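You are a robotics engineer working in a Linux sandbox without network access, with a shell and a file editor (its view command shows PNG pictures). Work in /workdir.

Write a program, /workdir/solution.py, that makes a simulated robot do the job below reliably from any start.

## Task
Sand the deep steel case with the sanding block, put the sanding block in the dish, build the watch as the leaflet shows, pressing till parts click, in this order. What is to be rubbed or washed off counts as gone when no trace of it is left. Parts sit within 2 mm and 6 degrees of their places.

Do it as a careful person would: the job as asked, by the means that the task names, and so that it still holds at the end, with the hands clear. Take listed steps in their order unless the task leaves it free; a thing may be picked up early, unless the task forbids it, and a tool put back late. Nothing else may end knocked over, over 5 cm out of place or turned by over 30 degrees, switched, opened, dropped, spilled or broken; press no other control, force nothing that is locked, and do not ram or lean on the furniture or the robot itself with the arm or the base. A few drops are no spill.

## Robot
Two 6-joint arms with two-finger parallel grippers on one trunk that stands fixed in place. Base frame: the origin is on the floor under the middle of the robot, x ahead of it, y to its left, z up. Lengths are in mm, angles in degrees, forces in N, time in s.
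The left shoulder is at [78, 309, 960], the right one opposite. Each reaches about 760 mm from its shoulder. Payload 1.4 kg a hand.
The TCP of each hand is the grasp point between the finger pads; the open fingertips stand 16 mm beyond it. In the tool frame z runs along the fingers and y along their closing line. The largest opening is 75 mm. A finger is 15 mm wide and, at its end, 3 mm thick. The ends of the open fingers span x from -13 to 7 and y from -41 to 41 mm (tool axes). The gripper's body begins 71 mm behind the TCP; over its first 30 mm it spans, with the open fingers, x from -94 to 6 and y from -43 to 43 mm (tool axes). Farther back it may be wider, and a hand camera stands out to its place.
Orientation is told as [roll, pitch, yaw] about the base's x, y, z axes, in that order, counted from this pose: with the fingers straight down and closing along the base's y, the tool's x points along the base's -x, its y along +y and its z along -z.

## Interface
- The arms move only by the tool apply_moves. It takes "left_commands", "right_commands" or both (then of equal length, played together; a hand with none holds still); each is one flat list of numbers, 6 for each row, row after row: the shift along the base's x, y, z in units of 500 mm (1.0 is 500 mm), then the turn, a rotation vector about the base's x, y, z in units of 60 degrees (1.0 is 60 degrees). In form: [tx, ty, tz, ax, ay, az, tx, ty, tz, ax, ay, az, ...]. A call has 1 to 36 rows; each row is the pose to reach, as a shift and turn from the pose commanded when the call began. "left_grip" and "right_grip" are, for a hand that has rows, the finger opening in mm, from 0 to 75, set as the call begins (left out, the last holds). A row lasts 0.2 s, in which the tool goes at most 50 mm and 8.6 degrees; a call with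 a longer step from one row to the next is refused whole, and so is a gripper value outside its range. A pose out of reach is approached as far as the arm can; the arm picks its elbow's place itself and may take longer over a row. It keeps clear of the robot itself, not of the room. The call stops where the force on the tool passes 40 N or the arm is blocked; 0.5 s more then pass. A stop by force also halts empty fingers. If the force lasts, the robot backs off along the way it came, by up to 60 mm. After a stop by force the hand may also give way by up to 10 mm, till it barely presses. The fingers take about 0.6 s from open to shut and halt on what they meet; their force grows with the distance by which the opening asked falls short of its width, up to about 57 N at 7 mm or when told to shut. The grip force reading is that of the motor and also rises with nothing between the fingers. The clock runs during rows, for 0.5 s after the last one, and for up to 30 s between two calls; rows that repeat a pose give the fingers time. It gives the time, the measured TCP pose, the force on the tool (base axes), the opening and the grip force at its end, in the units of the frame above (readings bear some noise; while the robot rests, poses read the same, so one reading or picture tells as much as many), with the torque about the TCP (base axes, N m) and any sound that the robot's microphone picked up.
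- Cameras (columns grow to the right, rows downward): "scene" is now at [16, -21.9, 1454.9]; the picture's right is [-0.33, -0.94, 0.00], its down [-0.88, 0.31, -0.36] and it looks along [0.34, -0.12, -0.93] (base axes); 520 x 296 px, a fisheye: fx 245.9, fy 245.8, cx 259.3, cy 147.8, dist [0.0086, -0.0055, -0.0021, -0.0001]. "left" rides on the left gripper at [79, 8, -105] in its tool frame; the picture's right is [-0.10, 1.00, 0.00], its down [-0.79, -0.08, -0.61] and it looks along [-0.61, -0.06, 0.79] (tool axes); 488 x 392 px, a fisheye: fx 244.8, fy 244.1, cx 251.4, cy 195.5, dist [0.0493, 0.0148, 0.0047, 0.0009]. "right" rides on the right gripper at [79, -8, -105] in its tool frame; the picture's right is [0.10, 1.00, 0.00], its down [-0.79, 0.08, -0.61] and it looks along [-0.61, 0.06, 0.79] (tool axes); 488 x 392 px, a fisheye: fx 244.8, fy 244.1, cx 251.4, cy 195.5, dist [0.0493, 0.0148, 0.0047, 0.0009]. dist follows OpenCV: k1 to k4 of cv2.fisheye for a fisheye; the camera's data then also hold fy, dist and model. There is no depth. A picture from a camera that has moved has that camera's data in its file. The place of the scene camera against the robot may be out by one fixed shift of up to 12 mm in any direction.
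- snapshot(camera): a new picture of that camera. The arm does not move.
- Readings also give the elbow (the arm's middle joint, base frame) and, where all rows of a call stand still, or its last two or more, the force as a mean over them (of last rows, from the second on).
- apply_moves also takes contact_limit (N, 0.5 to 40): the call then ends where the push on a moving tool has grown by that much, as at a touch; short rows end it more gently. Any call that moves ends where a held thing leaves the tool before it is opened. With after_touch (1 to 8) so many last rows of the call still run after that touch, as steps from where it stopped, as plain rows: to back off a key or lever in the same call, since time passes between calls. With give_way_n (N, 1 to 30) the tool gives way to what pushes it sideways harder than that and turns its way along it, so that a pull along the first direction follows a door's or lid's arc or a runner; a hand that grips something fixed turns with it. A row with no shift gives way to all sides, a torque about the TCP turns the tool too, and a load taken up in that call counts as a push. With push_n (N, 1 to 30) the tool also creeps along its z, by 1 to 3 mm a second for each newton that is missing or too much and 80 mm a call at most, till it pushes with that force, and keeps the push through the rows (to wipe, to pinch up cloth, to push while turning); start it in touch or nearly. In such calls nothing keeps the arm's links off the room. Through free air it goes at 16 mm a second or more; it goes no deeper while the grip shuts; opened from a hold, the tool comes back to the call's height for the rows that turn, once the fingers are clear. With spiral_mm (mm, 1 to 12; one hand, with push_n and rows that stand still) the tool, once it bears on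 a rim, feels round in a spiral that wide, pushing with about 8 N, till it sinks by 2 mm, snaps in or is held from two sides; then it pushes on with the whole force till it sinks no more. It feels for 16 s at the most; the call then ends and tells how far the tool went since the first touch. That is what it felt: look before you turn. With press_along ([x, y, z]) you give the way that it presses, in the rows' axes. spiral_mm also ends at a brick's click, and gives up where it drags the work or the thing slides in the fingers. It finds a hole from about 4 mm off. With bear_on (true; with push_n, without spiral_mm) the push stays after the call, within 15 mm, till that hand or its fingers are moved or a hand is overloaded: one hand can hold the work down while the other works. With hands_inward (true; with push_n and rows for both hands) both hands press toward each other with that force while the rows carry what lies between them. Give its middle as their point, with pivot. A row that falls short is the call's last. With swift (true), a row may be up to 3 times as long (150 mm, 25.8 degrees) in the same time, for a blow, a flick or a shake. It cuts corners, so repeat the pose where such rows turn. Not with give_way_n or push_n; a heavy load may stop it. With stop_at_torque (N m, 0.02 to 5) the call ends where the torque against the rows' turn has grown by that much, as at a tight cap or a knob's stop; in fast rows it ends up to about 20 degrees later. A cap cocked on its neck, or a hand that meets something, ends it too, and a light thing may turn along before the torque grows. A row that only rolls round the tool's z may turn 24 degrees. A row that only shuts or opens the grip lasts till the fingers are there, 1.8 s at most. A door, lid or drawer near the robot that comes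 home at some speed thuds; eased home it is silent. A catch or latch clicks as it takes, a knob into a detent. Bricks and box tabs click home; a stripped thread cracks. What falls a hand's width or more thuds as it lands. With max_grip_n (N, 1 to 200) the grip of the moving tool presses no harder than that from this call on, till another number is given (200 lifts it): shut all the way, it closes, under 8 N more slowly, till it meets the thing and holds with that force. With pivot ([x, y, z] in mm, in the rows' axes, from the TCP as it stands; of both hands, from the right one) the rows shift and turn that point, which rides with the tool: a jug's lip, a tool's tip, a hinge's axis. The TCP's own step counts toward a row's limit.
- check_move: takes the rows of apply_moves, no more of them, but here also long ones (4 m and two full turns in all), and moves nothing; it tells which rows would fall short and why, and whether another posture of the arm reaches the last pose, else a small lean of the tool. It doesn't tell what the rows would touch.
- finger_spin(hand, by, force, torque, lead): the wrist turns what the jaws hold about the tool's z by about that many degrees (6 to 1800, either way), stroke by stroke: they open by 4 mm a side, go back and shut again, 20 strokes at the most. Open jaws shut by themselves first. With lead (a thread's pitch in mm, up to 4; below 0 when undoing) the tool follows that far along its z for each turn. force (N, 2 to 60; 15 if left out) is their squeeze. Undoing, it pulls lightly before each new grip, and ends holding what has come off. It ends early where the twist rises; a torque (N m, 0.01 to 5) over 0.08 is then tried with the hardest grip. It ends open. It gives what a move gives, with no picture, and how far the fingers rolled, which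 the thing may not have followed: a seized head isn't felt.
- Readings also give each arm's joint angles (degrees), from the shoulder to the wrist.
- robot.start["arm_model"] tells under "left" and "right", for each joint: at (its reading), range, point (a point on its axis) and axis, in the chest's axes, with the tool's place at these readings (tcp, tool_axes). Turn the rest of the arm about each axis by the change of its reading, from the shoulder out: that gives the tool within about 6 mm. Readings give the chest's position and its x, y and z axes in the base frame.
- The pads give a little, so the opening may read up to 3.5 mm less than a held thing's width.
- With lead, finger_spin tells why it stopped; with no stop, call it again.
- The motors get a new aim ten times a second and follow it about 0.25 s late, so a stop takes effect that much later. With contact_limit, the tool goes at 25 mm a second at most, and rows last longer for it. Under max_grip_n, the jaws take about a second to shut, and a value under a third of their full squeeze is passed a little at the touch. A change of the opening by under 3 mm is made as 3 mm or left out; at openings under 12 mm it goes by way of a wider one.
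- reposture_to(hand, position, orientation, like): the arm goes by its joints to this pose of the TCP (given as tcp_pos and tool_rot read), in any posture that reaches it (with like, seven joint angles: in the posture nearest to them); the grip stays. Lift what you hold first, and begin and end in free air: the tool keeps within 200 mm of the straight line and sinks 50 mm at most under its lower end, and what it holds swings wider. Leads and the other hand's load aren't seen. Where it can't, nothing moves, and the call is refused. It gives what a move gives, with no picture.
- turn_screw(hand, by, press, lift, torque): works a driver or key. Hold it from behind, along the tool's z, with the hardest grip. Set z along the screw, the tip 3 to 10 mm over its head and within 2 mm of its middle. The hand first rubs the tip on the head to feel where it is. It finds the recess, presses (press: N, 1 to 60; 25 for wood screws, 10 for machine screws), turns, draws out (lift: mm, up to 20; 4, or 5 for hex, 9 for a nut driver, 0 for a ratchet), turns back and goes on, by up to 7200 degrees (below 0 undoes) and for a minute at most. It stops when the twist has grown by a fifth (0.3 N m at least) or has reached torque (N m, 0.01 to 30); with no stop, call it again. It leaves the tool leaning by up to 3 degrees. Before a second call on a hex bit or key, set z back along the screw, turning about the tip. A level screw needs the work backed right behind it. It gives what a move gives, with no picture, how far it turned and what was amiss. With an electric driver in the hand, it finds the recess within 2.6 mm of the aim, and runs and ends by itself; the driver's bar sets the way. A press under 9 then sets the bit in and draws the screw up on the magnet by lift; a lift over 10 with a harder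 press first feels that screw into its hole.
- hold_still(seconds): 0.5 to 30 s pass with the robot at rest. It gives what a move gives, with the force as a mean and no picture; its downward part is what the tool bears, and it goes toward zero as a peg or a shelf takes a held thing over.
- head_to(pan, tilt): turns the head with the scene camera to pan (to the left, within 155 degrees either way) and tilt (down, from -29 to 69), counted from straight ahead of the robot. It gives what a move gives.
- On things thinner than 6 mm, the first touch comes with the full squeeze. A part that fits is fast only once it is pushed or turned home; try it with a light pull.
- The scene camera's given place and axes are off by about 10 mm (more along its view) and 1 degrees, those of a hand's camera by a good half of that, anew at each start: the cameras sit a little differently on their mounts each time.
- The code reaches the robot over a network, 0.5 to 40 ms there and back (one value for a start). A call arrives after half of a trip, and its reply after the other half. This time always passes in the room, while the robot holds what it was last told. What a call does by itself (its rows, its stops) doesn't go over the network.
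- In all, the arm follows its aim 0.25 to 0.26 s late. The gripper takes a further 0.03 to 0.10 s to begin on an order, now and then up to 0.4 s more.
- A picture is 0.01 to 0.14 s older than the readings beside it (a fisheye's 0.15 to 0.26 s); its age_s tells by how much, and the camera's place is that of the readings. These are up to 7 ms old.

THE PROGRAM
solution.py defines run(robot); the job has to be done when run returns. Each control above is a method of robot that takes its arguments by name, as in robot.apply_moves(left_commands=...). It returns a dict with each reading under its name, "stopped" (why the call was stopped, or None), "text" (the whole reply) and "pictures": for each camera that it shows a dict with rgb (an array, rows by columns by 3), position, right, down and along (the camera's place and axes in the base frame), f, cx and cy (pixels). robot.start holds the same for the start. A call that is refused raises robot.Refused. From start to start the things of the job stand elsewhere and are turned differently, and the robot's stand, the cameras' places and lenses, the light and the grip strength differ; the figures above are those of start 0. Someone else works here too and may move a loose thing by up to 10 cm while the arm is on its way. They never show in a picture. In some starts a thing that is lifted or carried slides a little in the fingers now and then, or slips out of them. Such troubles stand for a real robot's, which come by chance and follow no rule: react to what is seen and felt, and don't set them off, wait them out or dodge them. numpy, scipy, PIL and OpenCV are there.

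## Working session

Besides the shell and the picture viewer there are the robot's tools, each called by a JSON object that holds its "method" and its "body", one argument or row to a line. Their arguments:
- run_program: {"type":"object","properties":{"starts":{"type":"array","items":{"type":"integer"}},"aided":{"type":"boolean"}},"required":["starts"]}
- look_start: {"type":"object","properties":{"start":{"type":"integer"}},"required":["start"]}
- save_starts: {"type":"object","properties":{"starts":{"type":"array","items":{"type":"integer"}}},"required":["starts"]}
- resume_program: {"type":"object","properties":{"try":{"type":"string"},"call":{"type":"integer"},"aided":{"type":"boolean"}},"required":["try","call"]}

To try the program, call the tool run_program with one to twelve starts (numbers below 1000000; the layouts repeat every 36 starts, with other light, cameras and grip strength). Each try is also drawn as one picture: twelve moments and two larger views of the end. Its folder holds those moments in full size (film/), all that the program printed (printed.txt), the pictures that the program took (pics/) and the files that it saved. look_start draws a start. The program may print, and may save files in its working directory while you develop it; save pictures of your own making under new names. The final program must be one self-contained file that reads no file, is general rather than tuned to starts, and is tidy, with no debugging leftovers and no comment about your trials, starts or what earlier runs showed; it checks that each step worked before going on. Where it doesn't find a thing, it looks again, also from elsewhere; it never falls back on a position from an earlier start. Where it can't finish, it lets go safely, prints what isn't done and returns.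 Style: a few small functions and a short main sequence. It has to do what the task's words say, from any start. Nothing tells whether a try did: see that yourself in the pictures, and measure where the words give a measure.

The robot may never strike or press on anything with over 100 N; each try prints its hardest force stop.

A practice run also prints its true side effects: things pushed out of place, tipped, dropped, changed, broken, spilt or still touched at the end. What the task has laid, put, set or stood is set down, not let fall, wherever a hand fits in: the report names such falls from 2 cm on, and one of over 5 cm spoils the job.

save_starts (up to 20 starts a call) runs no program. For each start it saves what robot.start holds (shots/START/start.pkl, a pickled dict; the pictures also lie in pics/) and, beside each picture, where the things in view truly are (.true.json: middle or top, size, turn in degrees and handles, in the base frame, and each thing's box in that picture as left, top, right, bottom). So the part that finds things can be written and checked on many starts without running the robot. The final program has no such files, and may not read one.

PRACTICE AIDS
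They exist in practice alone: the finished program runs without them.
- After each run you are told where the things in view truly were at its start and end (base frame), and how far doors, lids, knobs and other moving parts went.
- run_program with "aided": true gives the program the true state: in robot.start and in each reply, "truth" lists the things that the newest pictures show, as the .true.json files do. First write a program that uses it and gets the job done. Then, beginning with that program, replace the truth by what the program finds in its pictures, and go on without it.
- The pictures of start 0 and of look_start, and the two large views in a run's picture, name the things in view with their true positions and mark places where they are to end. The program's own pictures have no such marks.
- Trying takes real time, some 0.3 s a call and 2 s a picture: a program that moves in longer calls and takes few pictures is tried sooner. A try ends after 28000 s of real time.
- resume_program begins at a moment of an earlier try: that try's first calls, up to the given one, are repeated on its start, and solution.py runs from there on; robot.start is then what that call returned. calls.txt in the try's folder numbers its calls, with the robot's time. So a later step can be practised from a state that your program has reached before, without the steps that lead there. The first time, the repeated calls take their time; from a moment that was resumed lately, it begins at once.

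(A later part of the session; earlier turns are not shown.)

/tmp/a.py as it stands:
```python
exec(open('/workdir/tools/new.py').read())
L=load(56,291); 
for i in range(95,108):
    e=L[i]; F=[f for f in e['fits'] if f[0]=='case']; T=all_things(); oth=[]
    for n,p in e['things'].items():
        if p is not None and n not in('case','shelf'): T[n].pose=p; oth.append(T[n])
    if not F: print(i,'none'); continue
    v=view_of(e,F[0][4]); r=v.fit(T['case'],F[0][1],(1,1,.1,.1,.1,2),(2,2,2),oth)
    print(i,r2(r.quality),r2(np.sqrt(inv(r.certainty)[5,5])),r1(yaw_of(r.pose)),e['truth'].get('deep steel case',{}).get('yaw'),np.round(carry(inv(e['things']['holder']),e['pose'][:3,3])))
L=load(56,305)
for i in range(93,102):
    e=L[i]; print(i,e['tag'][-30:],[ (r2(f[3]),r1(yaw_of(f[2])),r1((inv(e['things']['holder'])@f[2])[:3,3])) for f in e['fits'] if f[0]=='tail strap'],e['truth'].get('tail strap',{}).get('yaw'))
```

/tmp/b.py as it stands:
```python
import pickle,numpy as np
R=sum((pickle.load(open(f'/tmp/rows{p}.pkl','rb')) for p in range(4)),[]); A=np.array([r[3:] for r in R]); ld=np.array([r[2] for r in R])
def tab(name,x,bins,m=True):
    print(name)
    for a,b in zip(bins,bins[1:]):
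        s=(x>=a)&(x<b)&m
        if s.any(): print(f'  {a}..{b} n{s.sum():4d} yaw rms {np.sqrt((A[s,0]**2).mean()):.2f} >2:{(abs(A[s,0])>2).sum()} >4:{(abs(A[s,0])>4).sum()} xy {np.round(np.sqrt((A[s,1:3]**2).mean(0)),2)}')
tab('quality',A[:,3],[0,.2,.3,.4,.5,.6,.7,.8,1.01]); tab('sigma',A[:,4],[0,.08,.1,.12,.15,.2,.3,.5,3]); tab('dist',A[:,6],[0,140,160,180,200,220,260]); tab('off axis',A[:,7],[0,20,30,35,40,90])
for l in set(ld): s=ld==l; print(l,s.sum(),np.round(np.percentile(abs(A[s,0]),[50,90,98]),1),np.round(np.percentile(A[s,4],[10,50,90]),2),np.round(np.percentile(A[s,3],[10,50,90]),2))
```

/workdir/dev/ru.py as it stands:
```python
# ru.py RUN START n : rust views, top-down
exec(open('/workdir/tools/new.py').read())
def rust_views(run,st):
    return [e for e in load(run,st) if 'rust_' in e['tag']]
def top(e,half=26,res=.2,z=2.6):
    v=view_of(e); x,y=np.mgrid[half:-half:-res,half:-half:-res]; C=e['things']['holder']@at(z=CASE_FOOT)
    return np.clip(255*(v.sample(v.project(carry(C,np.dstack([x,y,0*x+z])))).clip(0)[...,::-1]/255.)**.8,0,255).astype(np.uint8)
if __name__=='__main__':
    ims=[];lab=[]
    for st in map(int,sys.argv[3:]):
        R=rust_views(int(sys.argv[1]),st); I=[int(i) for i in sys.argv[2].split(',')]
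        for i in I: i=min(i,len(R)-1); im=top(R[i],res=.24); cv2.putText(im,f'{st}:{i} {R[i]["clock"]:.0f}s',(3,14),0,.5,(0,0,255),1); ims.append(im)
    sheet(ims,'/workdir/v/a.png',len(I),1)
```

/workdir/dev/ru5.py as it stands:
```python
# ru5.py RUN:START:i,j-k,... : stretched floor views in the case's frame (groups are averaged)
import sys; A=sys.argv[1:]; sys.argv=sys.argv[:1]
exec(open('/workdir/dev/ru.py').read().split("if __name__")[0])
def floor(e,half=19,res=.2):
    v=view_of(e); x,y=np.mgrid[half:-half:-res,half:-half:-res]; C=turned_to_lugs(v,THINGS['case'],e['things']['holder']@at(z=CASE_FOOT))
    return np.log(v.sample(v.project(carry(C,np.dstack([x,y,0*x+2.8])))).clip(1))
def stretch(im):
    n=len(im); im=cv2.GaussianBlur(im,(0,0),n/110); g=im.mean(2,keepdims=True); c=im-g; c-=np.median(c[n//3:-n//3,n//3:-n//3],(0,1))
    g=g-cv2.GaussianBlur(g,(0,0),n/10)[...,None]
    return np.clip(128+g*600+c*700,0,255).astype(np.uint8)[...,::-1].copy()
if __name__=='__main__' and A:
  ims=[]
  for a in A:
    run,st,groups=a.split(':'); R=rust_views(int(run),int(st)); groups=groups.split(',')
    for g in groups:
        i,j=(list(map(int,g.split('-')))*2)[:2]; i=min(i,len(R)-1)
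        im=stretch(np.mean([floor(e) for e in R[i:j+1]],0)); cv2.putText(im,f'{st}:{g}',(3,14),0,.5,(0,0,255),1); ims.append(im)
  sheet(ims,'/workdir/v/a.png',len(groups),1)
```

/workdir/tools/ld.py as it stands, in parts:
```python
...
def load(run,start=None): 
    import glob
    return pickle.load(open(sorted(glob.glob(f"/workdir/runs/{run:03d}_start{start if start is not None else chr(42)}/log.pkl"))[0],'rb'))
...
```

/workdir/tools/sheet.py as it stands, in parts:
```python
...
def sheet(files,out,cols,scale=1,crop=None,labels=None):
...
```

{"method": "run_program", "body": {
  "starts": [292,305,310,291,318,307],
  "aided": true
}}

```text
start 292: the program ran to its end; ended at 2311 s after 1689 calls; force stops 0; side effects: none; picture: runs/059_start292/film.png
truly, at the start (base frame, mm): sanding block middle [355.0, -197.0, 751.0], turned -165.0 degrees; deep steel case middle [522.0, -100.0, 768.0], turned -90.0 degrees; dish top [530.0, -325.0, 744.0], turned -90.0 degrees; movement ring middle [444.0, 130.0, 759.0], turned -93.0 degrees; dial movement middle [440.0, 61.0, 760.0], turned -163.0 degrees; domed watch glass middle [388.0, 133.0, 759.0], turned -93.0 degrees; fluted bezel middle [384.0, 63.0, 760.0], turned -93.0 degrees; buckle strap middle [355.0, -288.0, 753.0], turned 7.0 degrees; tail strap middle [428.0, -305.0, 759.0], turned -90.0 degrees; strap rest middle [406.0, -306.0, 748.0], turned -90.0 degrees; dish middle [530.0, -325.0, 747.0], turned -90.0 degrees; watch leaflet middle [701.0, -178.0, 873.0], turned -89.0 degrees; watch parts board middle [414.0, 97.0, 749.0], turned -93.0 degrees; red tin middle [440.0, -545.0, 752.0], turned -80.0 degrees
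truly, at the end (base frame, mm): sanding block middle [530.0, -322.0, 755.0], turned 90.0 degrees; deep steel case middle [522.0, -99.0, 768.0], turned -91.0 degrees; dish top [530.0, -325.0, 744.0], turned -90.0 degrees; dial movement middle [520.0, -99.0, 768.0], turned -91.0 degrees; domed watch glass middle [520.0, -99.0, 774.0], turned 156.0 degrees; fluted bezel middle [520.0, -99.0, 775.0], turned 118.0 degrees; buckle strap middle [520.0, -33.0, 764.0], turned -90.0 degrees; tail strap middle [520.0, -180.0, 764.0], turned -90.0 degrees; strap rest middle [407.0, -304.0, 748.0], turned -87.0 degrees; red tin middle [440.0, -545.0, 752.0], turned -80.0 degrees; parcel box left front ear middle [418.0, -642.0, 741.0], turned to -0.0 degrees (shut 90.0, open 0.0); dish middle [530.0, -325.0, 747.0], turned -90.0 degrees; strap carton middle [560.0, -550.0, 749.0], turned -6.0 degrees; parcel box left side middle [511.0, -642.0, 741.0], turned to 0.0 degrees (shut 90.0, open 0.0); watch parts board middle [414.0, 97.0, 749.0], turned -93.0 degrees; parcel box inner wall middle [371.0, -770.0, 741.0], turned to 0.0 degrees (shut 90.0, open 0.0)
truly, parts that move: parcel box left front ear turns from 90 (shut) to 0 (open) degrees: -0 at the start, -0 to -0 on the way, -0 at the end; parcel box left side turns from 90 (shut) to 0 (open) degrees: 0 at the start, 0 to 0 on the way, 0 at the end; parcel box left back ear turns from 90 (shut) to 0 (open) degrees: 0 at the start, 0 to 0 on the way, 0 at the end; parcel box inner wall turns from 90 (shut) to 0 (open) degrees: 0 at the start, 0 to 0 on the way, 0 at the end
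the fingers missed the glass

start 305: the program ran to its end; ended at 2616 s after 1911 calls; force stops 0; side effects: none; picture: runs/059_start305/film.png
truly, at the start (base frame, mm): sanding block middle [510.0, 44.0, 751.0], turned 124.0 degrees; deep steel case middle [572.0, 0.0, 768.0], turned -90.0 degrees; dish top [580.0, -225.0, 744.0], turned -90.0 degrees; movement ring middle [523.0, 236.0, 759.0], turned -57.0 degrees; dial movement middle [561.0, 177.0, 760.0], turned -127.0 degrees; domed watch glass middle [476.0, 205.0, 759.0], turned -57.0 degrees; fluted bezel middle [514.0, 147.0, 760.0], turned -57.0 degrees; buckle strap middle [466.0, -45.0, 742.0], turned -137.0 degrees; tail strap middle [467.0, -240.0, 759.0], turned -64.0 degrees; strap rest middle [448.0, -251.0, 748.0], turned -64.0 degrees; dish middle [580.0, -225.0, 747.0], turned -90.0 degrees; watch parts board middle [518.0, 191.0, 749.0], turned -57.0 degrees; red tin middle [490.0, -445.0, 752.0], turned -80.0 degrees
truly, at the end (base frame, mm): sanding block middle [577.0, -222.0, 755.0], turned 122.0 degrees; deep steel case middle [573.0, 1.0, 768.0], turned -90.0 degrees; dish top [580.0, -225.0, 744.0], turned -90.0 degrees; dial movement middle [570.0, 0.0, 768.0], turned -90.0 degrees; domed watch glass middle [570.0, 1.0, 774.0], turned 0.0 degrees; fluted bezel middle [570.0, 1.0, 775.0], turned -147.0 degrees; buckle strap middle [571.0, 67.0, 764.0], turned -92.0 degrees; tail strap middle [572.0, -80.0, 764.0], turned -89.0 degrees; red tin middle [490.0, -445.0, 752.0], turned -80.0 degrees; parcel box left front ear middle [468.0, -542.0, 741.0], turned to -0.0 degrees (shut 90.0, open 0.0); strap rest middle [447.0, -251.0, 748.0], turned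 -64.0 degrees; parcel box inner wall middle [421.0, -670.0, 741.0], turned to 0.0 degrees (shut 90.0, open 0.0); parcel box wall top middle [446.0, -670.0, 741.0], turned to -0.0 degrees (shut 90.0, open 0.0); parcel box left side middle [561.0, -542.0, 741.0], turned to 0.0 degrees (shut 90.0, open 0.0); parcel box front wall middle [471.0, -670.0, 741.0], turned to -0.0 degrees (shut 90.0, open 0.0); watch parts board middle [518.0, 191.0, 749.0], turned -57.0 degrees
truly, parts that move: parcel box left front ear turns from 90 (shut) to 0 (open) degrees: -0 at the start, -0 to -0 on the way, -0 at the end; parcel box inner wall turns from 90 (shut) to 0 (open) degrees: 0 at the start, 0 to 0 on the way, 0 at the end; parcel box wall top turns from 90 (shut) to 0 (open) degrees: -0 at the start, -0 to -0 on the way, -0 at the end; parcel box left side turns from 90 (shut) to 0 (open) degrees: 0 at the start, 0 to 0 on the way, 0 at the end; parcel box front wall turns from 90 (shut) to 0 (open) degrees: -0 at the start, -0 to -0 on the way, -0 at the end; parcel box left back ear turns from 90 (shut) to 0 (open) degrees: 0 at the start, 0 to 0 on the way, 0 at the end
the glass did not click

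start 310: the program ran to its end; ended at 2371 s after 1744 calls; force stops 0; side effects: none; picture: runs/059_start310/film.png
truly, at the start (base frame, mm): sanding block middle [491.0, 33.0, 751.0], turned 103.0 degrees; deep steel case middle [572.0, 50.0, 768.0], turned -90.0 degrees; dish top [580.0, -175.0, 744.0], turned -90.0 degrees; movement ring middle [498.0, 237.0, 759.0], turned -93.0 degrees; dial movement middle [494.0, 167.0, 760.0], turned -163.0 degrees; domed watch glass middle [442.0, 240.0, 759.0], turned -93.0 degrees; fluted bezel middle [438.0, 170.0, 760.0], turned -93.0 degrees; buckle strap middle [404.0, -131.0, 755.0], turned 11.0 degrees; tail strap middle [475.0, -106.0, 759.0], turned -63.0 degrees; watch parts board middle [468.0, 204.0, 749.0], turned -93.0 degrees; strap rest middle [455.0, -117.0, 748.0], turned -63.0 degrees; dish middle [580.0, -175.0, 747.0], turned -90.0 degrees; red tin middle [490.0, -395.0, 752.0], turned -80.0 degrees
truly, at the end (base frame, mm): sanding block middle [580.0, -175.0, 755.0], turned -30.0 degrees; deep steel case middle [572.0, 49.0, 768.0], turned -98.0 degrees; dish top [580.0, -175.0, 744.0], turned -90.0 degrees; dial movement middle [570.0, 49.0, 768.0], turned -98.0 degrees; domed watch glass middle [570.0, 49.0, 774.0], turned -10.0 degrees; fluted bezel middle [570.0, 49.0, 775.0], turned 168.0 degrees; buckle strap middle [579.0, 115.0, 764.0], turned -98.0 degrees; tail strap middle [559.0, -31.0, 764.0], turned -98.0 degrees; red tin middle [490.0, -395.0, 752.0], turned -80.0 degrees; parcel box left front ear middle [468.0, -492.0, 741.0], turned to -0.0 degrees (shut 90.0, open 0.0); parcel box inner wall middle [421.0, -620.0, 741.0], turned to 0.0 degrees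 (shut 90.0, open 0.0); parcel box wall top middle [446.0, -620.0, 741.0], turned to -0.0 degrees (shut 90.0, open 0.0); parcel box front wall middle [471.0, -620.0, 741.0], turned to -0.0 degrees (shut 90.0, open 0.0); watch parts board middle [468.0, 204.0, 749.0], turned -93.0 degrees; parcel box left side middle [561.0, -492.0, 741.0], turned to 0.0 degrees (shut 90.0, open 0.0); strap rest middle [455.0, -117.0, 748.0], turned -63.0 degrees
truly, parts that move: parcel box left front ear turns from 90 (shut) to 0 (open) degrees: -0 at the start, -0 to -0 on the way, -0 at the end; parcel box inner wall turns from 90 (shut) to 0 (open) degrees: 0 at the start, 0 to 0 on the way, 0 at the end; parcel box wall top turns from 90 (shut) to 0 (open) degrees: -0 at the start, -0 to -0 on the way, -0 at the end; parcel box front wall turns from 90 (shut) to 0 (open) degrees: -0 at the start, -0 to -0 on the way, -0 at the end; parcel box left side turns from 90 (shut) to 0 (open) degrees: 0 at the start, 0 to 0 on the way, 0 at the end; parcel box left back ear turns from 90 (shut) to 0 (open) degrees: 0 at the start, 0 to 0 on the way, 0 at the end; parcel box left lid wing turns from 90 (shut) to 0 (open) degrees: 0 at the start, 0 to 0 on the way, 0 at the end

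start 291: the program ran to its end; ended at 2484 s after 1809 calls; force stops 0; side effects: none; picture: runs/059_start291/film.png
truly, at the start (base frame, mm): sanding block middle [475.0, 43.0, 751.0], turned 116.0 degrees; deep steel case middle [572.0, 50.0, 768.0], turned -90.0 degrees; dish top [567.0, -165.0, 744.0], turned 16.0 degrees; movement ring middle [564.0, 275.0, 759.0], turned -88.0 degrees; dial movement middle [567.0, 205.0, 760.0], turned -158.0 degrees; domed watch glass middle [508.0, 273.0, 759.0], turned -88.0 degrees; fluted bezel middle [511.0, 203.0, 760.0], turned -88.0 degrees; buckle strap middle [451.0, -238.0, 747.0], turned -69.0 degrees; tail strap middle [457.0, -152.0, 759.0], turned -77.0 degrees; strap rest middle [436.0, -158.0, 748.0], turned -77.0 degrees; dish middle [567.0, -165.0, 747.0], turned 16.0 degrees; watch parts board middle [538.0, 239.0, 749.0], turned -88.0 degrees; red tin middle [490.0, -395.0, 752.0], turned -80.0 degrees
truly, at the end (base frame, mm): sanding block middle [566.0, -164.0, 755.0], turned 106.0 degrees; deep steel case middle [572.0, 49.0, 768.0], turned -94.0 degrees; dish top [567.0, -165.0, 744.0], turned 16.0 degrees; dial movement middle [570.0, 49.0, 768.0], turned -94.0 degrees; domed watch glass middle [570.0, 49.0, 774.0], turned -91.0 degrees; fluted bezel middle [570.0, 49.0, 775.0], turned -32.0 degrees; buckle strap middle [573.0, 115.0, 764.0], turned -92.0 degrees; tail strap middle [564.0, -32.0, 764.0], turned -94.0 degrees; red tin middle [490.0, -395.0, 752.0], turned -80.0 degrees; parcel box left front ear middle [468.0, -492.0, 741.0], turned to -0.0 degrees (shut 90.0, open 0.0); parcel box inner wall middle [421.0, -620.0, 741.0], turned to 0.0 degrees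 (shut 90.0, open 0.0); parcel box wall top middle [446.0, -620.0, 741.0], turned to -0.0 degrees (shut 90.0, open 0.0); parcel box front wall middle [471.0, -620.0, 741.0], turned to -0.0 degrees (shut 90.0, open 0.0); strap rest middle [436.0, -158.0, 748.0], turned -77.0 degrees; parcel box left side middle [561.0, -492.0, 741.0], turned to 0.0 degrees (shut 90.0, open 0.0); watch parts board middle [537.0, 239.0, 749.0], turned -88.0 degrees
truly, parts that move: parcel box left front ear turns from 90 (shut) to 0 (open) degrees: -0 at the start, -0 to -0 on the way, -0 at the end; parcel box inner wall turns from 90 (shut) to 0 (open) degrees: 0 at the start, 0 to 0 on the way, 0 at the end; parcel box wall top turns from 90 (shut) to 0 (open) degrees: -0 at the start, -0 to -0 on the way, -0 at the end; parcel box left side turns from 90 (shut) to 0 (open) degrees: 0 at the start, 0 to 0 on the way, 0 at the end; parcel box front wall turns from 90 (shut) to 0 (open) degrees: -0 at the start, -0 to -0 on the way, -0 at the end; parcel box left back ear turns from 90 (shut) to 0 (open) degrees: 0 at the start, 0 to 0 on the way, 0 at the end; parcel box left lid wing turns from 90 (shut) to 0 (open) degrees: 0 at the start, 0 to 0 on the way, 0 at the end; parcel box back wall turns from 90 (shut) to 0 (open) degrees: -0 at the start, -0 to -0 on the way, -0 at the end

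start 318: the program ran to its end; ended at 2108 s after 1651 calls; force stops 0; side effects: none; picture: runs/059_start318/film.png
truly, at the start (base frame, mm): sanding block middle [550.0, 212.0, 751.0], turned -146.0 degrees; deep steel case middle [522.0, -50.0, 768.0], turned -90.0 degrees; dish top [530.0, -275.0, 744.0], turned -90.0 degrees; movement ring middle [435.0, 160.0, 759.0], turned -95.0 degrees; dial movement middle [429.0, 90.0, 760.0], turned -165.0 degrees; domed watch glass middle [379.0, 164.0, 759.0], turned -95.0 degrees; fluted bezel middle [373.0, 95.0, 760.0], turned -95.0 degrees; buckle strap middle [436.0, -19.0, 742.0], turned -89.0 degrees; tail strap middle [426.0, -171.0, 759.0], turned -64.0 degrees; watch parts board middle [404.0, 127.0, 749.0], turned -95.0 degrees; strap rest middle [406.0, -182.0, 748.0], turned -64.0 degrees; dish middle [530.0, -275.0, 747.0], turned -90.0 degrees
truly, at the end (base frame, mm): sanding block middle [530.0, -272.0, 755.0], turned -90.0 degrees; deep steel case middle [523.0, -50.0, 768.0], turned -91.0 degrees; dish top [530.0, -275.0, 744.0], turned -90.0 degrees; dial movement middle [520.0, -50.0, 768.0], turned -90.0 degrees; domed watch glass middle [520.0, -50.0, 774.0], turned -94.0 degrees; fluted bezel middle [520.0, -50.0, 775.0], turned -96.0 degrees; buckle strap middle [521.0, 16.0, 764.0], turned -90.0 degrees; tail strap middle [519.0, -131.0, 764.0], turned -91.0 degrees; red tin middle [440.0, -495.0, 752.0], turned -80.0 degrees; parcel box left front ear middle [419.0, -592.0, 741.0], turned to -0.0 degrees (shut 90.0, open 0.0); strap rest middle [407.0, -181.0, 748.0], turned -64.0 degrees; parcel box left side middle [512.0, -592.0, 741.0], turned to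 0.0 degrees (shut 90.0, open 0.0); strap carton middle [560.0, -500.0, 749.0], turned -6.0 degrees; dish middle [530.0, -275.0, 747.0], turned -90.0 degrees; watch parts board middle [404.0, 127.0, 749.0], turned -95.0 degrees; parcel box inner wall middle [372.0, -720.0, 741.0], turned to 0.0 degrees (shut 90.0, open 0.0)
truly, parts that move: parcel box left front ear turns from 90 (shut) to 0 (open) degrees: -0 at the start, -0 to -0 on the way, -0 at the end; parcel box left side turns from 90 (shut) to 0 (open) degrees: 0 at the start, 0 to 0 on the way, 0 at the end; parcel box left back ear turns from 90 (shut) to 0 (open) degrees: 0 at the start, 0 to 0 on the way, 0 at the end; parcel box inner wall turns from 90 (shut) to 0 (open) degrees: 0 at the start, 0 to 0 on the way, 0 at the end; parcel box left lid wing turns from 90 (shut) to 0 (open) degrees: 0 at the start, 0 to 0 on the way, 0 at the end

start 307: the program ran to its end; ended at 3017 s after 2203 calls; force stops 0; side effects: none; picture: runs/059_start307/film.png
truly, at the start (base frame, mm): sanding block middle [384.0, -10.0, 751.0], turned 52.0 degrees; deep steel case middle [572.0, -50.0, 768.0], turned -90.0 degrees; dish top [580.0, -275.0, 744.0], turned -90.0 degrees; movement ring middle [523.0, 194.0, 759.0], turned -104.0 degrees; dial movement middle [506.0, 126.0, 760.0], turned -174.0 degrees; domed watch glass middle [468.0, 208.0, 759.0], turned -104.0 degrees; fluted bezel middle [451.0, 140.0, 760.0], turned -104.0 degrees; buckle strap middle [481.0, -12.0, 742.0], turned 128.0 degrees; tail strap middle [455.0, -183.0, 759.0], turned -81.0 degrees; strap rest middle [434.0, -188.0, 748.0], turned -81.0 degrees; dish middle [580.0, -275.0, 747.0], turned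 -90.0 degrees; watch parts board middle [487.0, 167.0, 749.0], turned -104.0 degrees
truly, at the end (base frame, mm): sanding block middle [581.0, -280.0, 755.0], turned 90.0 degrees; deep steel case middle [573.0, -50.0, 768.0], turned -90.0 degrees; dish top [580.0, -275.0, 744.0], turned -90.0 degrees; dial movement middle [571.0, -50.0, 768.0], turned -90.0 degrees; domed watch glass middle [571.0, -50.0, 774.0], turned 76.0 degrees; fluted bezel middle [571.0, -50.0, 775.0], turned -104.0 degrees; buckle strap middle [572.0, 16.0, 764.0], turned -91.0 degrees; tail strap middle [570.0, -131.0, 764.0], turned -90.0 degrees; red tin middle [490.0, -495.0, 752.0], turned -80.0 degrees; parcel box left front ear middle [468.0, -592.0, 741.0], turned to -0.0 degrees (shut 90.0, open 0.0); strap rest middle [434.0, -188.0, 748.0], turned -81.0 degrees; watch parts board middle [487.0, 167.0, 749.0], turned -104.0 degrees; parcel box inner wall middle [421.0, -720.0, 741.0], turned to 0.0 degrees (shut 90.0, open 0.0); dish middle [580.0, -275.0, 747.0], turned -90.0 degrees; parcel box left side middle [561.0, -592.0, 741.0], turned to 0.0 degrees (shut 90.0, open 0.0); strap carton middle [610.0, -500.0, 749.0], turned -6.0 degrees
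truly, parts that move: parcel box left front ear turns from 90 (shut) to 0 (open) degrees: -0 at the start, -0 to -0 on the way, -0 at the end; parcel box inner wall turns from 90 (shut) to 0 (open) degrees: 0 at the start, 0 to 0 on the way, 0 at the end; parcel box left side turns from 90 (shut) to 0 (open) degrees: 0 at the start, 0 to 0 on the way, 0 at the end; parcel box wall top turns from 90 (shut) to 0 (open) degrees: -0 at the start, -0 to -0 on the way, -0 at the end; parcel box left back ear turns from 90 (shut) to 0 (open) degrees: 0 at the start, 0 to 0 on the way, 0 at the end; parcel box front wall turns from 90 (shut) to 0 (open) degrees: -0 at the start, -0 to -0 on the way, -0 at the end
the right arm can't reach
the right arm does not get to its place
```

```bash
cd /workdir && P='RUST\|PRINT\|TEXT.*left the tool\|STEP [4-9]\|STEP 10' W=75 ./ev 59 292 305 310 291 318 307 | tr '\n' ';' | sed 's/== /\n== /g; s/ tip None//g; s/STEP/S/g; s/ @[0-9]*//g'; echo; cat dev/ru7.py | head -30
```

```text
== 292; 777.3 RUST 2.7 tip [2 -0.2 10.4];1378.9 RUST 4.5 tip [1.6 -0.1 9.8];1378.9 S 4;1423.1 S 5;1521.2 S 6;1611.4 S 7;1678.3 PRINT the fingers missed the glass;1811.7 S 8;1918.6 S 9;2177 S 10;
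== 305; 844.9 RUST 0.7 tip [-3.3 0.1 10.9];1421.3 RUST 0.5 tip [-0.7 0.5 11];1421.3 S 4;1457.4 S 5;1540 S 6;1641.1 S 7;1951.5 PRINT the glass did not click;1985.1 S 8;2111.1 S 9;2298.1 S 10;
== 310; 751.2 RUST 0.8 tip [-3.5 -0.7 4.9];1464.1 RUST 0.9 tip [-4.3 -0.2 7];1464.1 S 4;1582.5 S 5;1683.5 S 6;1790.1 S 7;1898.6 S 8;2000.8 S 9;2164.2 S 10;
== 291; 756.8 RUST 1.5 tip [-7.2 -0.5 7.7];1335.4 RUST 1.2 tip [-7.2 -0.5 7.7];1335.4 S 4;1464.3 S 5;1547 S 6;1686.7 S 7;1806.9 S 8;1907 S 9;2281.9 S 10;
== 318; 730.6 RUST 2.6 tip [4.6 -0 6.3];1394.3 RUST 3.7 tip [-3.4 0.1 10.7];1394.3 S 4;1438.9 S 5;1515.5 S 6;1601.3 S 7;1694.4 S 8;1802.6 S 9;1971.7 S 10;
== 307; 735.9 RUST 5.9 tip [4.7 -0.3 6.1];1337.4 RUST 2.5 tip [6.8 -0.4 3.4];1337.4 S 4;1432.2 S 5;1848.7 PRINT the right arm can't reach;1968.8 PRINT the right arm does not get to its place;2084.9 S 6;2284.1 S 7;2536.1 S 8;2643.4 S 9;2829.6 S 10;
# ru7.py RUN START : each rust view minus the mean of the last ones
import sys; B=sys.argv[1:]; sys.argv=sys.argv[:1]
exec(open('/workdir/dev/ru5.py').read().split("if __name__=='__main__' and A")[0].replace('A=sys.argv[1:]','A=[]'))
GAIN=float(B[2]) if len(B)>2 else 400
R=rust_views(int(B[0]),int(B[1])); F=[floor(e,21,.25) for e in R]; last=np.mean(F[-3:],0)
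def al(f):
    w=np.eye(2,3,dtype=np.float32); x,y=np.mgrid[21:-21:-.25,21:-21:-.25]
    try: _,w=cv2.findTransformECC(last.mean(2).astype(np.float32),f.mean(2).astype(np.float32),w,cv2.MOTION_TRANSLATION,(3,50,1e-4),None,5)
    except Exception: pass
    return cv2.warpAffine(f,w,f.shape[1::-1],flags=cv2.INTER_LINEAR+cv2.WARP_INVERSE_MAP,borderMode=cv2.BORDER_REPLICATE)
F=[al(f) for f in F]; last=np.mean(F[-3:],0); ims=[]
for i,f in enumerate(F):
    d=cv2.GaussianBlur(f-last,(0,0),2); d-=np.median(d[40:100,40:100],(0,1))
    im=np.clip(190+d*GAIN,0,255).astype(np.uint8)[...,::-1].copy(); cv2.putText(im,f'{i}',(3,14),0,.5,(0,0,255),1); ims.append(im)
sheet(ims,'/workdir/v/a.png',8,1)
```

```bash
cd /workdir && cat > dev/ru10.py <<'E'
# ru10.py RUN START... : the case's floor before sanding (first close look) and at each rust look, contrast raised
import sys; B=sys.argv[1:]; sys.argv=sys.argv[:1]
exec(open('/workdir/dev/ru5.py').read().split("if __name__=='__main__' and A")[0].replace('A=sys.argv[1:]','A=[]'))
ims=[]
for s in B[1:]:
    R=rust_views(int(B[0]),int(s))
    for e in R[-2:]:
        f=floor(e,21,.2); m=np.median(f[70:140,70:140],(0,1))
        im=np.clip(170+(f-m)*(400 if f.max()<8 else 2.5),0,255).astype(np.uint8)[...,::-1].copy(); cv2.putText(im,s,(3,14),0,.5,(0,0,255),1); ims.append(im)
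sheet(ims,'/workdir/v/a.png',6,1)
E
sed -n 1,25p dev/ru5.py; python3 dev/ru10.py 59 292 305 310 291 318 307
```

```text
# ru5.py RUN:START:i,j-k,... : stretched floor views in the case's frame (groups are averaged)
import sys; A=sys.argv[1:]; sys.argv=sys.argv[:1]
exec(open('/workdir/dev/ru.py').read().split("if __name__")[0])
def floor(e,half=19,res=.2):
    v=view_of(e); x,y=np.mgrid[half:-half:-res,half:-half:-res]; C=turned_to_lugs(v,THINGS['case'],e['things']['holder']@at(z=CASE_FOOT))
    return np.log(v.sample(v.project(carry(C,np.dstack([x,y,0*x+2.8])))).clip(1))
def stretch(im):
    n=len(im); im=cv2.GaussianBlur(im,(0,0),n/110); g=im.mean(2,keepdims=True); c=im-g; c-=np.median(c[n//3:-n//3,n//3:-n//3],(0,1))
    g=g-cv2.GaussianBlur(g,(0,0),n/10)[...,None]
    return np.clip(128+g*600+c*700,0,255).astype(np.uint8)[...,::-1].copy()
if __name__=='__main__' and A:
  ims=[]
  for a in A:
    run,st,groups=a.split(':'); R=rust_views(int(run),int(st)); groups=groups.split(',')
    for g in groups:
        i,j=(list(map(int,g.split('-')))*2)[:2]; i=min(i,len(R)-1)
        im=stretch(np.mean([floor(e) for e in R[i:j+1]],0)); cv2.putText(im,f'{st}:{g}',(3,14),0,.5,(0,0,255),1); ims.append(im)
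  sheet(ims,'/workdir/v/a.png',len(groups),1)Traceback (most recent call last):
  File "/workdir/dev/ru10.py", line 8, in <module>
    f=floor(e,21,.2); m=np.median(f[70:140,70:140],(0,1))
  File "<string>", line 5, in floor
NameError: name 'turned_to_lugs' is not defined
```

View /workdir/v/a.png

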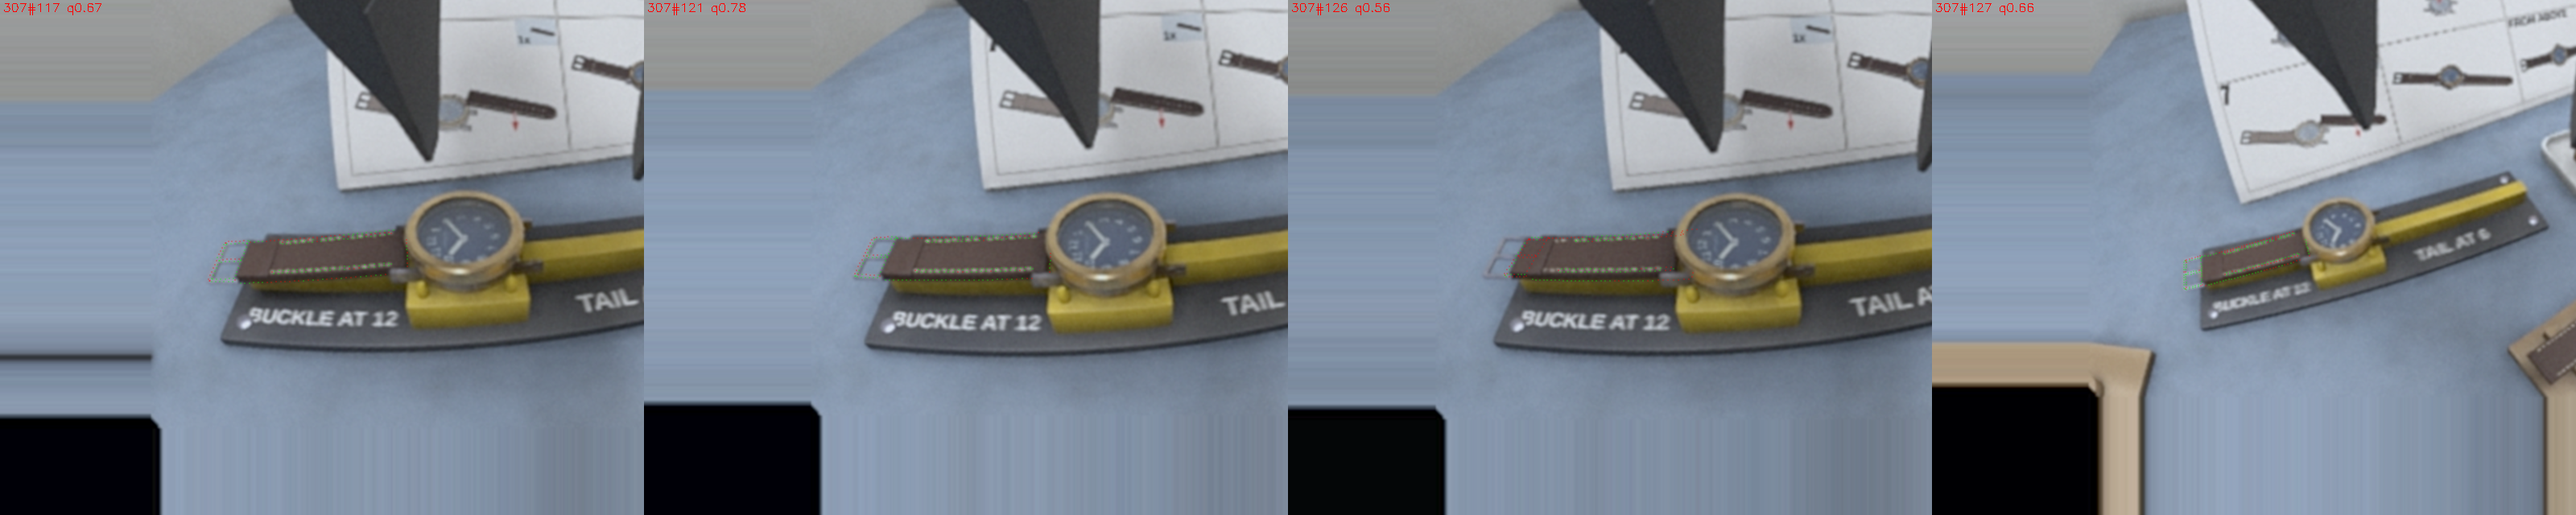

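```bash
cd /workdir && sed -i "s/C=turned_to_lugs(v,THINGS\['case'\],e\['things'\]\['holder'\]@at(z=CASE_FOOT))/C=e['things']['case']/" dev/ru5.py && cat > dev/ru10.py <<'E'
# ru10.py RUN START... : the case's floor before sanding and at each rust look (plain, then contrast raised)
import sys; B=sys.argv[1:]; sys.argv=sys.argv[:1]
exec(open('/workdir/dev/ru5.py').read().split("if __name__=='__main__' and A")[0].replace('A=sys.argv[1:]','A=[]'))
ims=[]
for s in B[1:]:
    L=load(int(B[0]),int(s)); R=rust_views(int(B[0]),int(s))
    first=min([e for e in L[:12] if e['things'].get('case') is not None and 'sand' not in e['tag']], key=lambda e:norm((e['pose']-e['things']['case'])[:3,3]))
    for k,e in enumerate([first]+R[-2:]):
        f=floor(e,23,.22); im=np.clip(np.exp(f),0,255).astype(np.uint8)[...,::-1].copy(); cv2.putText(im,f'{s}:{k}',(3,14),0,.5,(0,0,255),1); ims.append(im)
    ims.append(stretch(f))
sheet(ims,'/workdir/v/a.png',8,1)
E
python3 dev/ru10.py 59 292 305 310 291 318 307
```

```text
(no output)
```

View /workdir/v/a.png

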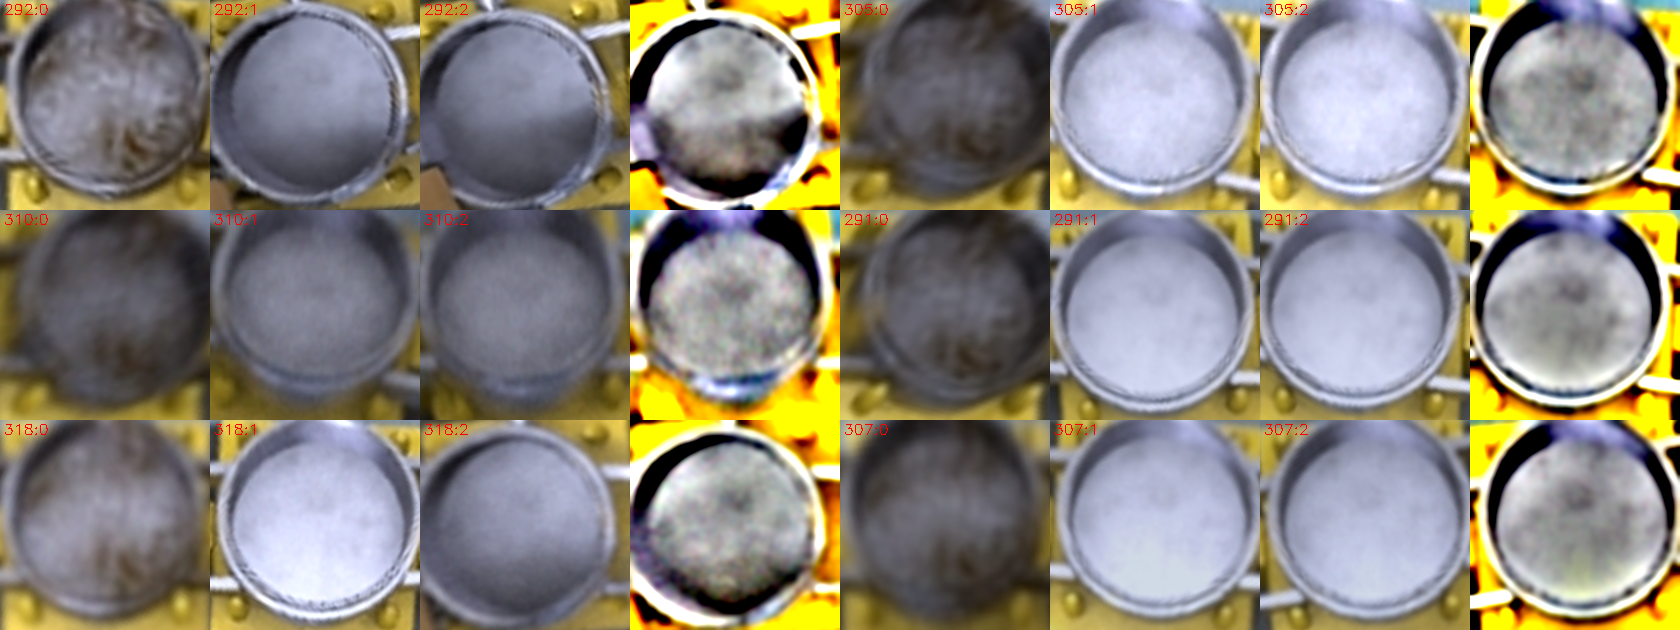

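```bash
cd /workdir && F='regain\|play\|rise\|detect parts\|detect dish\|detect sanding\|detect strap rest\|detect tail\|detect buckle\|case (\|detect bezel\|stage'; W=200 ./lg 59 292 'STEP 7' 26 1 "$F" | sed 's/next \[[^]]*\]//; s/ F \[.*//'; echo; W=210 ./lg 59 305 'STEP 7' 200 1 "$F" | sed 's/next \[[^]]*\]//; s/ F \[.*//; s/ right (.*holder/ /; s/ left (.*holder/ /' | awk '/> land/{f=1} f' | head -48
```

```text
1611.4 STEP 7 @1217
1611.4 > fit_cover glass 5 8 @1217
1611.4 > take glass 0.00 [] @1217
1611.4 route glass right tool (-133.6 234 36.7 y60 t13.9) lean 14 goal 0 cpu 0.2
1620 detect glass ok #91 0.79 q 0.46  (-131.9 237.8 19 y0 t0.2) T[-133 233 17..22 y-93 t0] E[0.8 4.8 2.6]
1620 look #91 right (-128.3 237.5 49.6 y59.7 t14.0) holder 0.30 shift [0.8 0 0.2]
1620 detect glass any ok #91 0.79 q 0.85  (-132 237.8 19 y0 t0.2) T[-133 233 17..22 y-93 t0] E[0.8 4.8 2.6]
1620 route glass right tool (-132.2 237.4 37.3 y60 t14.2) lean 14 goal 0 cpu 0.2
1626 arrive [1.4 1.1 1.3]
1627.2 detect glass ok #92 0.94 q 0.96  (-132.4 237.9 19 y0 t0.1) T[-133 233 17..22 y-93 t0] E[0.4 4.9 2.6]
1627.2 look #92 right (-128.8 241.9 30 y60 t14.4) holder 0.12 shift [0 0 -0.1]
1632.2 arrive [-0.4 -0.8 -1.5]
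1637.3 arrive [-1.2 -1.2 -1.6]
1642.4 arrive [0.2 -0.3 -0.2]
1643.5 detect glass ok #93 0.91 q 0.94  (-132.2 237.9 18.9 y0 t0.2) T[-133 233 17..22 y-93 t0] E[0.5 4.9 2.5]
1643.5 look #93 right (-129.9 241.3 21.7 y60 t13.9) holder 0.00 shift [0 0 0]
1645.6 grip 0 -> 23.8 drift [0.7 1.7 5.2]
1646.9 grip 31.8 -> 31.9 drift [0.5 0.4 -0.3]
1646.9 > search glass @1244
1678.3 look #94 left (-147.9 239.7 126.3 y-0.2 t8.0) holder 0.95 shift [0.3 0.4 0.1]
1678.3 detect glass any ok #94 1.00 q 0.42  (-130.5 231.3 16.6 y0 t0.1) T[-131 231 17..22 y-89 t0] E[0.3 0.3 0.2]
1678.3 ! take Trouble('the fingers missed the glass')
1678.3 ! fit_cover Trouble('the fingers missed the glass')
1678.3 PRINT the fingers missed the glass
1678.3 > fit_cover glass 5 8 @1256
1678.3 > take glass 0.00 [] @1256

1674.2 > land left holder (-123 55.9 0 y0 t0.0) 3.50 4 @1290
1684.7 look #100  0.97 shift [0.2 0.6 0] | load q 0.46 d [0.1 0 0.1][0 0 -0] at (-122.8 56.8 47.2 y-0.3 t0.5) T[-123 55 48..53 y-57 t0] E[0.1 1.9 -1.2]
1690.8 arrive [0.8 0.1 0.4]
1691.9 look #101  0.99 shift [-0.2 -0.2 -0.3] | load q 0.57 d [0 0 -0][0 -0.1 0] at (-122.5 55.8 7.1 y0.1 t0.5) T[-123 54 8..13 y-57 t0] E[0.3 1.9 -1.3]
1697.4 arrive [-0.2 0.3 4]
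1698.5 look #102  0.99 shift [0 0 0.1] | load q 0.54 d [0 -0.1 -0][0 -0.1 0] at (-123.3 56.1 0 y0 t0.1) T[-124 54 1..7 y-57 t1] E[0.5 2.1 -1.4]
1698.5 > let_go left @1308
1700.2 grip 48 -> 48.2 drift [-0.5 0.9 1.2]
1702.6 > take glass 0.00 [] @1311
1702.6 route glass left tool (-123.3 60.4 18.3 y-90 t29.9) lean 30 goal 2 cpu 0.2
1716.8 detect glass ok #103 0.16 q 0.29  (-124.2 55.1 -0.1 y0 t0.0) T[-124 54 0..5 y-57 t0] E[-0.3 1.1 0.5]
1716.8 look #103  0.97 shift [0.3 -1.3 -0]
1716.8 detect glass any ok #103 0.51 q 0.83  (55.4 -63.6 0 y0 t0.1) T[-124 54 0..5 y-57 t0] E[179.2 -117.6 0.6]
1716.8 route glass left tool (-124.4 59.9 18.3 y-90 t30.0) lean 30 goal 2 cpu 0.2
1723.2 arrive [-0.8 1.3 -0.7]
1724.3 detect glass ok #104 0.35 q 0.50  (-124.7 54.6 -0.4 y0 t0.1) T[-124 54 0..5 y-57 t0] E[-0.9 0.6 0.2]
1724.3 look #104  0.94 shift [0.8 0.6 -0.1]
1730.1 arrive [0 -0.5 1.1]
1735.4 arrive [0.2 -0.7 1.3]
1740.8 arrive [-0.3 0 0.5]
1741.9 detect glass ok #105 0.42 q 0.56  (-124.7 54.2 -0.8 y0 t0.1) T[-125 54 0..5 y-57 t0] E[0.1 0.3 -0.2]
1741.9 look #105  0.95 shift [0.2 0 0]
1743.6 grip 0 -> 38.6 drift [-0.5 0.4 -0.5]
1746.2 look #106  0.97 shift [0.1 0.3 0] | load q 0.76 d [0.1 0.1 -0][-0.3 0 0] at (-127 55.1 16.1 y0 t0.4) T[-127 54 17..22 y-56 t0] E[-0.2 1.2 -0.3]
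1746.2 route glass left tool (-127 60.5 34.8 y-89.7 t29.9) lean 30 goal 2 cpu 0.0
1759.2 look #107  0.93 shift [0.3 0 2.1] | load q 0.70 d [0 0.1 -0.1][-0.3 -0.1 -0] at (0.9 1.4 48.4 y55.1 t0.5) T[1 1 48..53 y-1 t0] E[-0.3 0.4 0.0]
1764.9 arrive [0.3 0.2 0.9]
1766 look #108  0.92 shift [-0.1 0.5 -0.1] | load q 0.76 d [0.2 -0.1 0][0 0 -0] at (1 1.5 44.3 y55.2 t0.1) T[1 1 43..49 y-1 t1] E[-0.2 0.5 0.9]
1771.6 arrive [1 -0.1 0.2]
1777 arrive [-0.2 0.5 -1.5]
1782.3 arrive [1 0.4 -0.3]
1783.4 look #109  0.91 shift [0 0.1 0.3] | load q 0.62 d [-0.1 -0.1 0.1][0.1 -0.1 -0] at (1.4 0.8 36.5 y55.1 t0.2) T[2 0 36..41 y-1 t1] E[-0.8 0.8 1.1]
1783.4 > let_go left @1369
1785.2 grip 48 -> 47.6 drift [0.8 0.3 0.2]
1788.8 detect glass nothing
1788.8 look #110  0.91 shift [-0.8 -0.3 -0.5]
1788.8 > click_in glass [.] 8 @1374
1788.8 TR before case 2,1 y-95 t0 z22..33 | dial 1,1 y-95 t0 z24..31 | glass 2,0 y-1 t0 z33..38
1788.8 > press glass 8 @1374
1793.9 detect glass nothing
1793.9 look #111  0.93 shift [0.4 0.6 0]
1799.8 arrive [1 1.2 0.6]
1800.9 detect glass nothing
1800.9 look #112  0.94 shift [0 0 -0.3]
1806.6 arrive [0.1 0.8 0.2]
1807.7 detect glass nothing
1807.7 look #113  0.92 shift [0.1 0.2 0.1]
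1814.3 TEXT ['stopped in row 3 (left hand): the arm was blocked (hand on something outside); the commanded pose is now the measured one'] [-2.3, 1.4, 0.6] width 7.1
```

```bash
cd /workdir; ls; wc -l src/*.py; cat mk.sh
```

```text
__pycache__
dev
ev
lg
mk.sh
pics
rs
runs
shots
solution.py
src
st
start0
tools
v
  104 src/10_geometry.py
  117 src/20_shapes.py
  105 src/25_things.py
  169 src/30_view.py
  130 src/35_search.py
  272 src/40_arm.py
  190 src/50_bench.py
  114 src/60_plan.py
  261 src/70_handle.py
  250 src/80_job.py
 1712 total
#!/bin/bash
# ./mk.sh            -> clean solution.py
# ./mk.sh a.py b.py  -> src + dev/a.py + harness + dev/b.py ... ("H" stands for the harness)
cd /workdir; cat src/*.py > solution.py
for f in "$@"; do if [ $f = H ]; then cat dev/harness.py; else cat dev/$f; fi >> solution.py; done
python3 -m py_compile solution.py && wc -l solution.py
```

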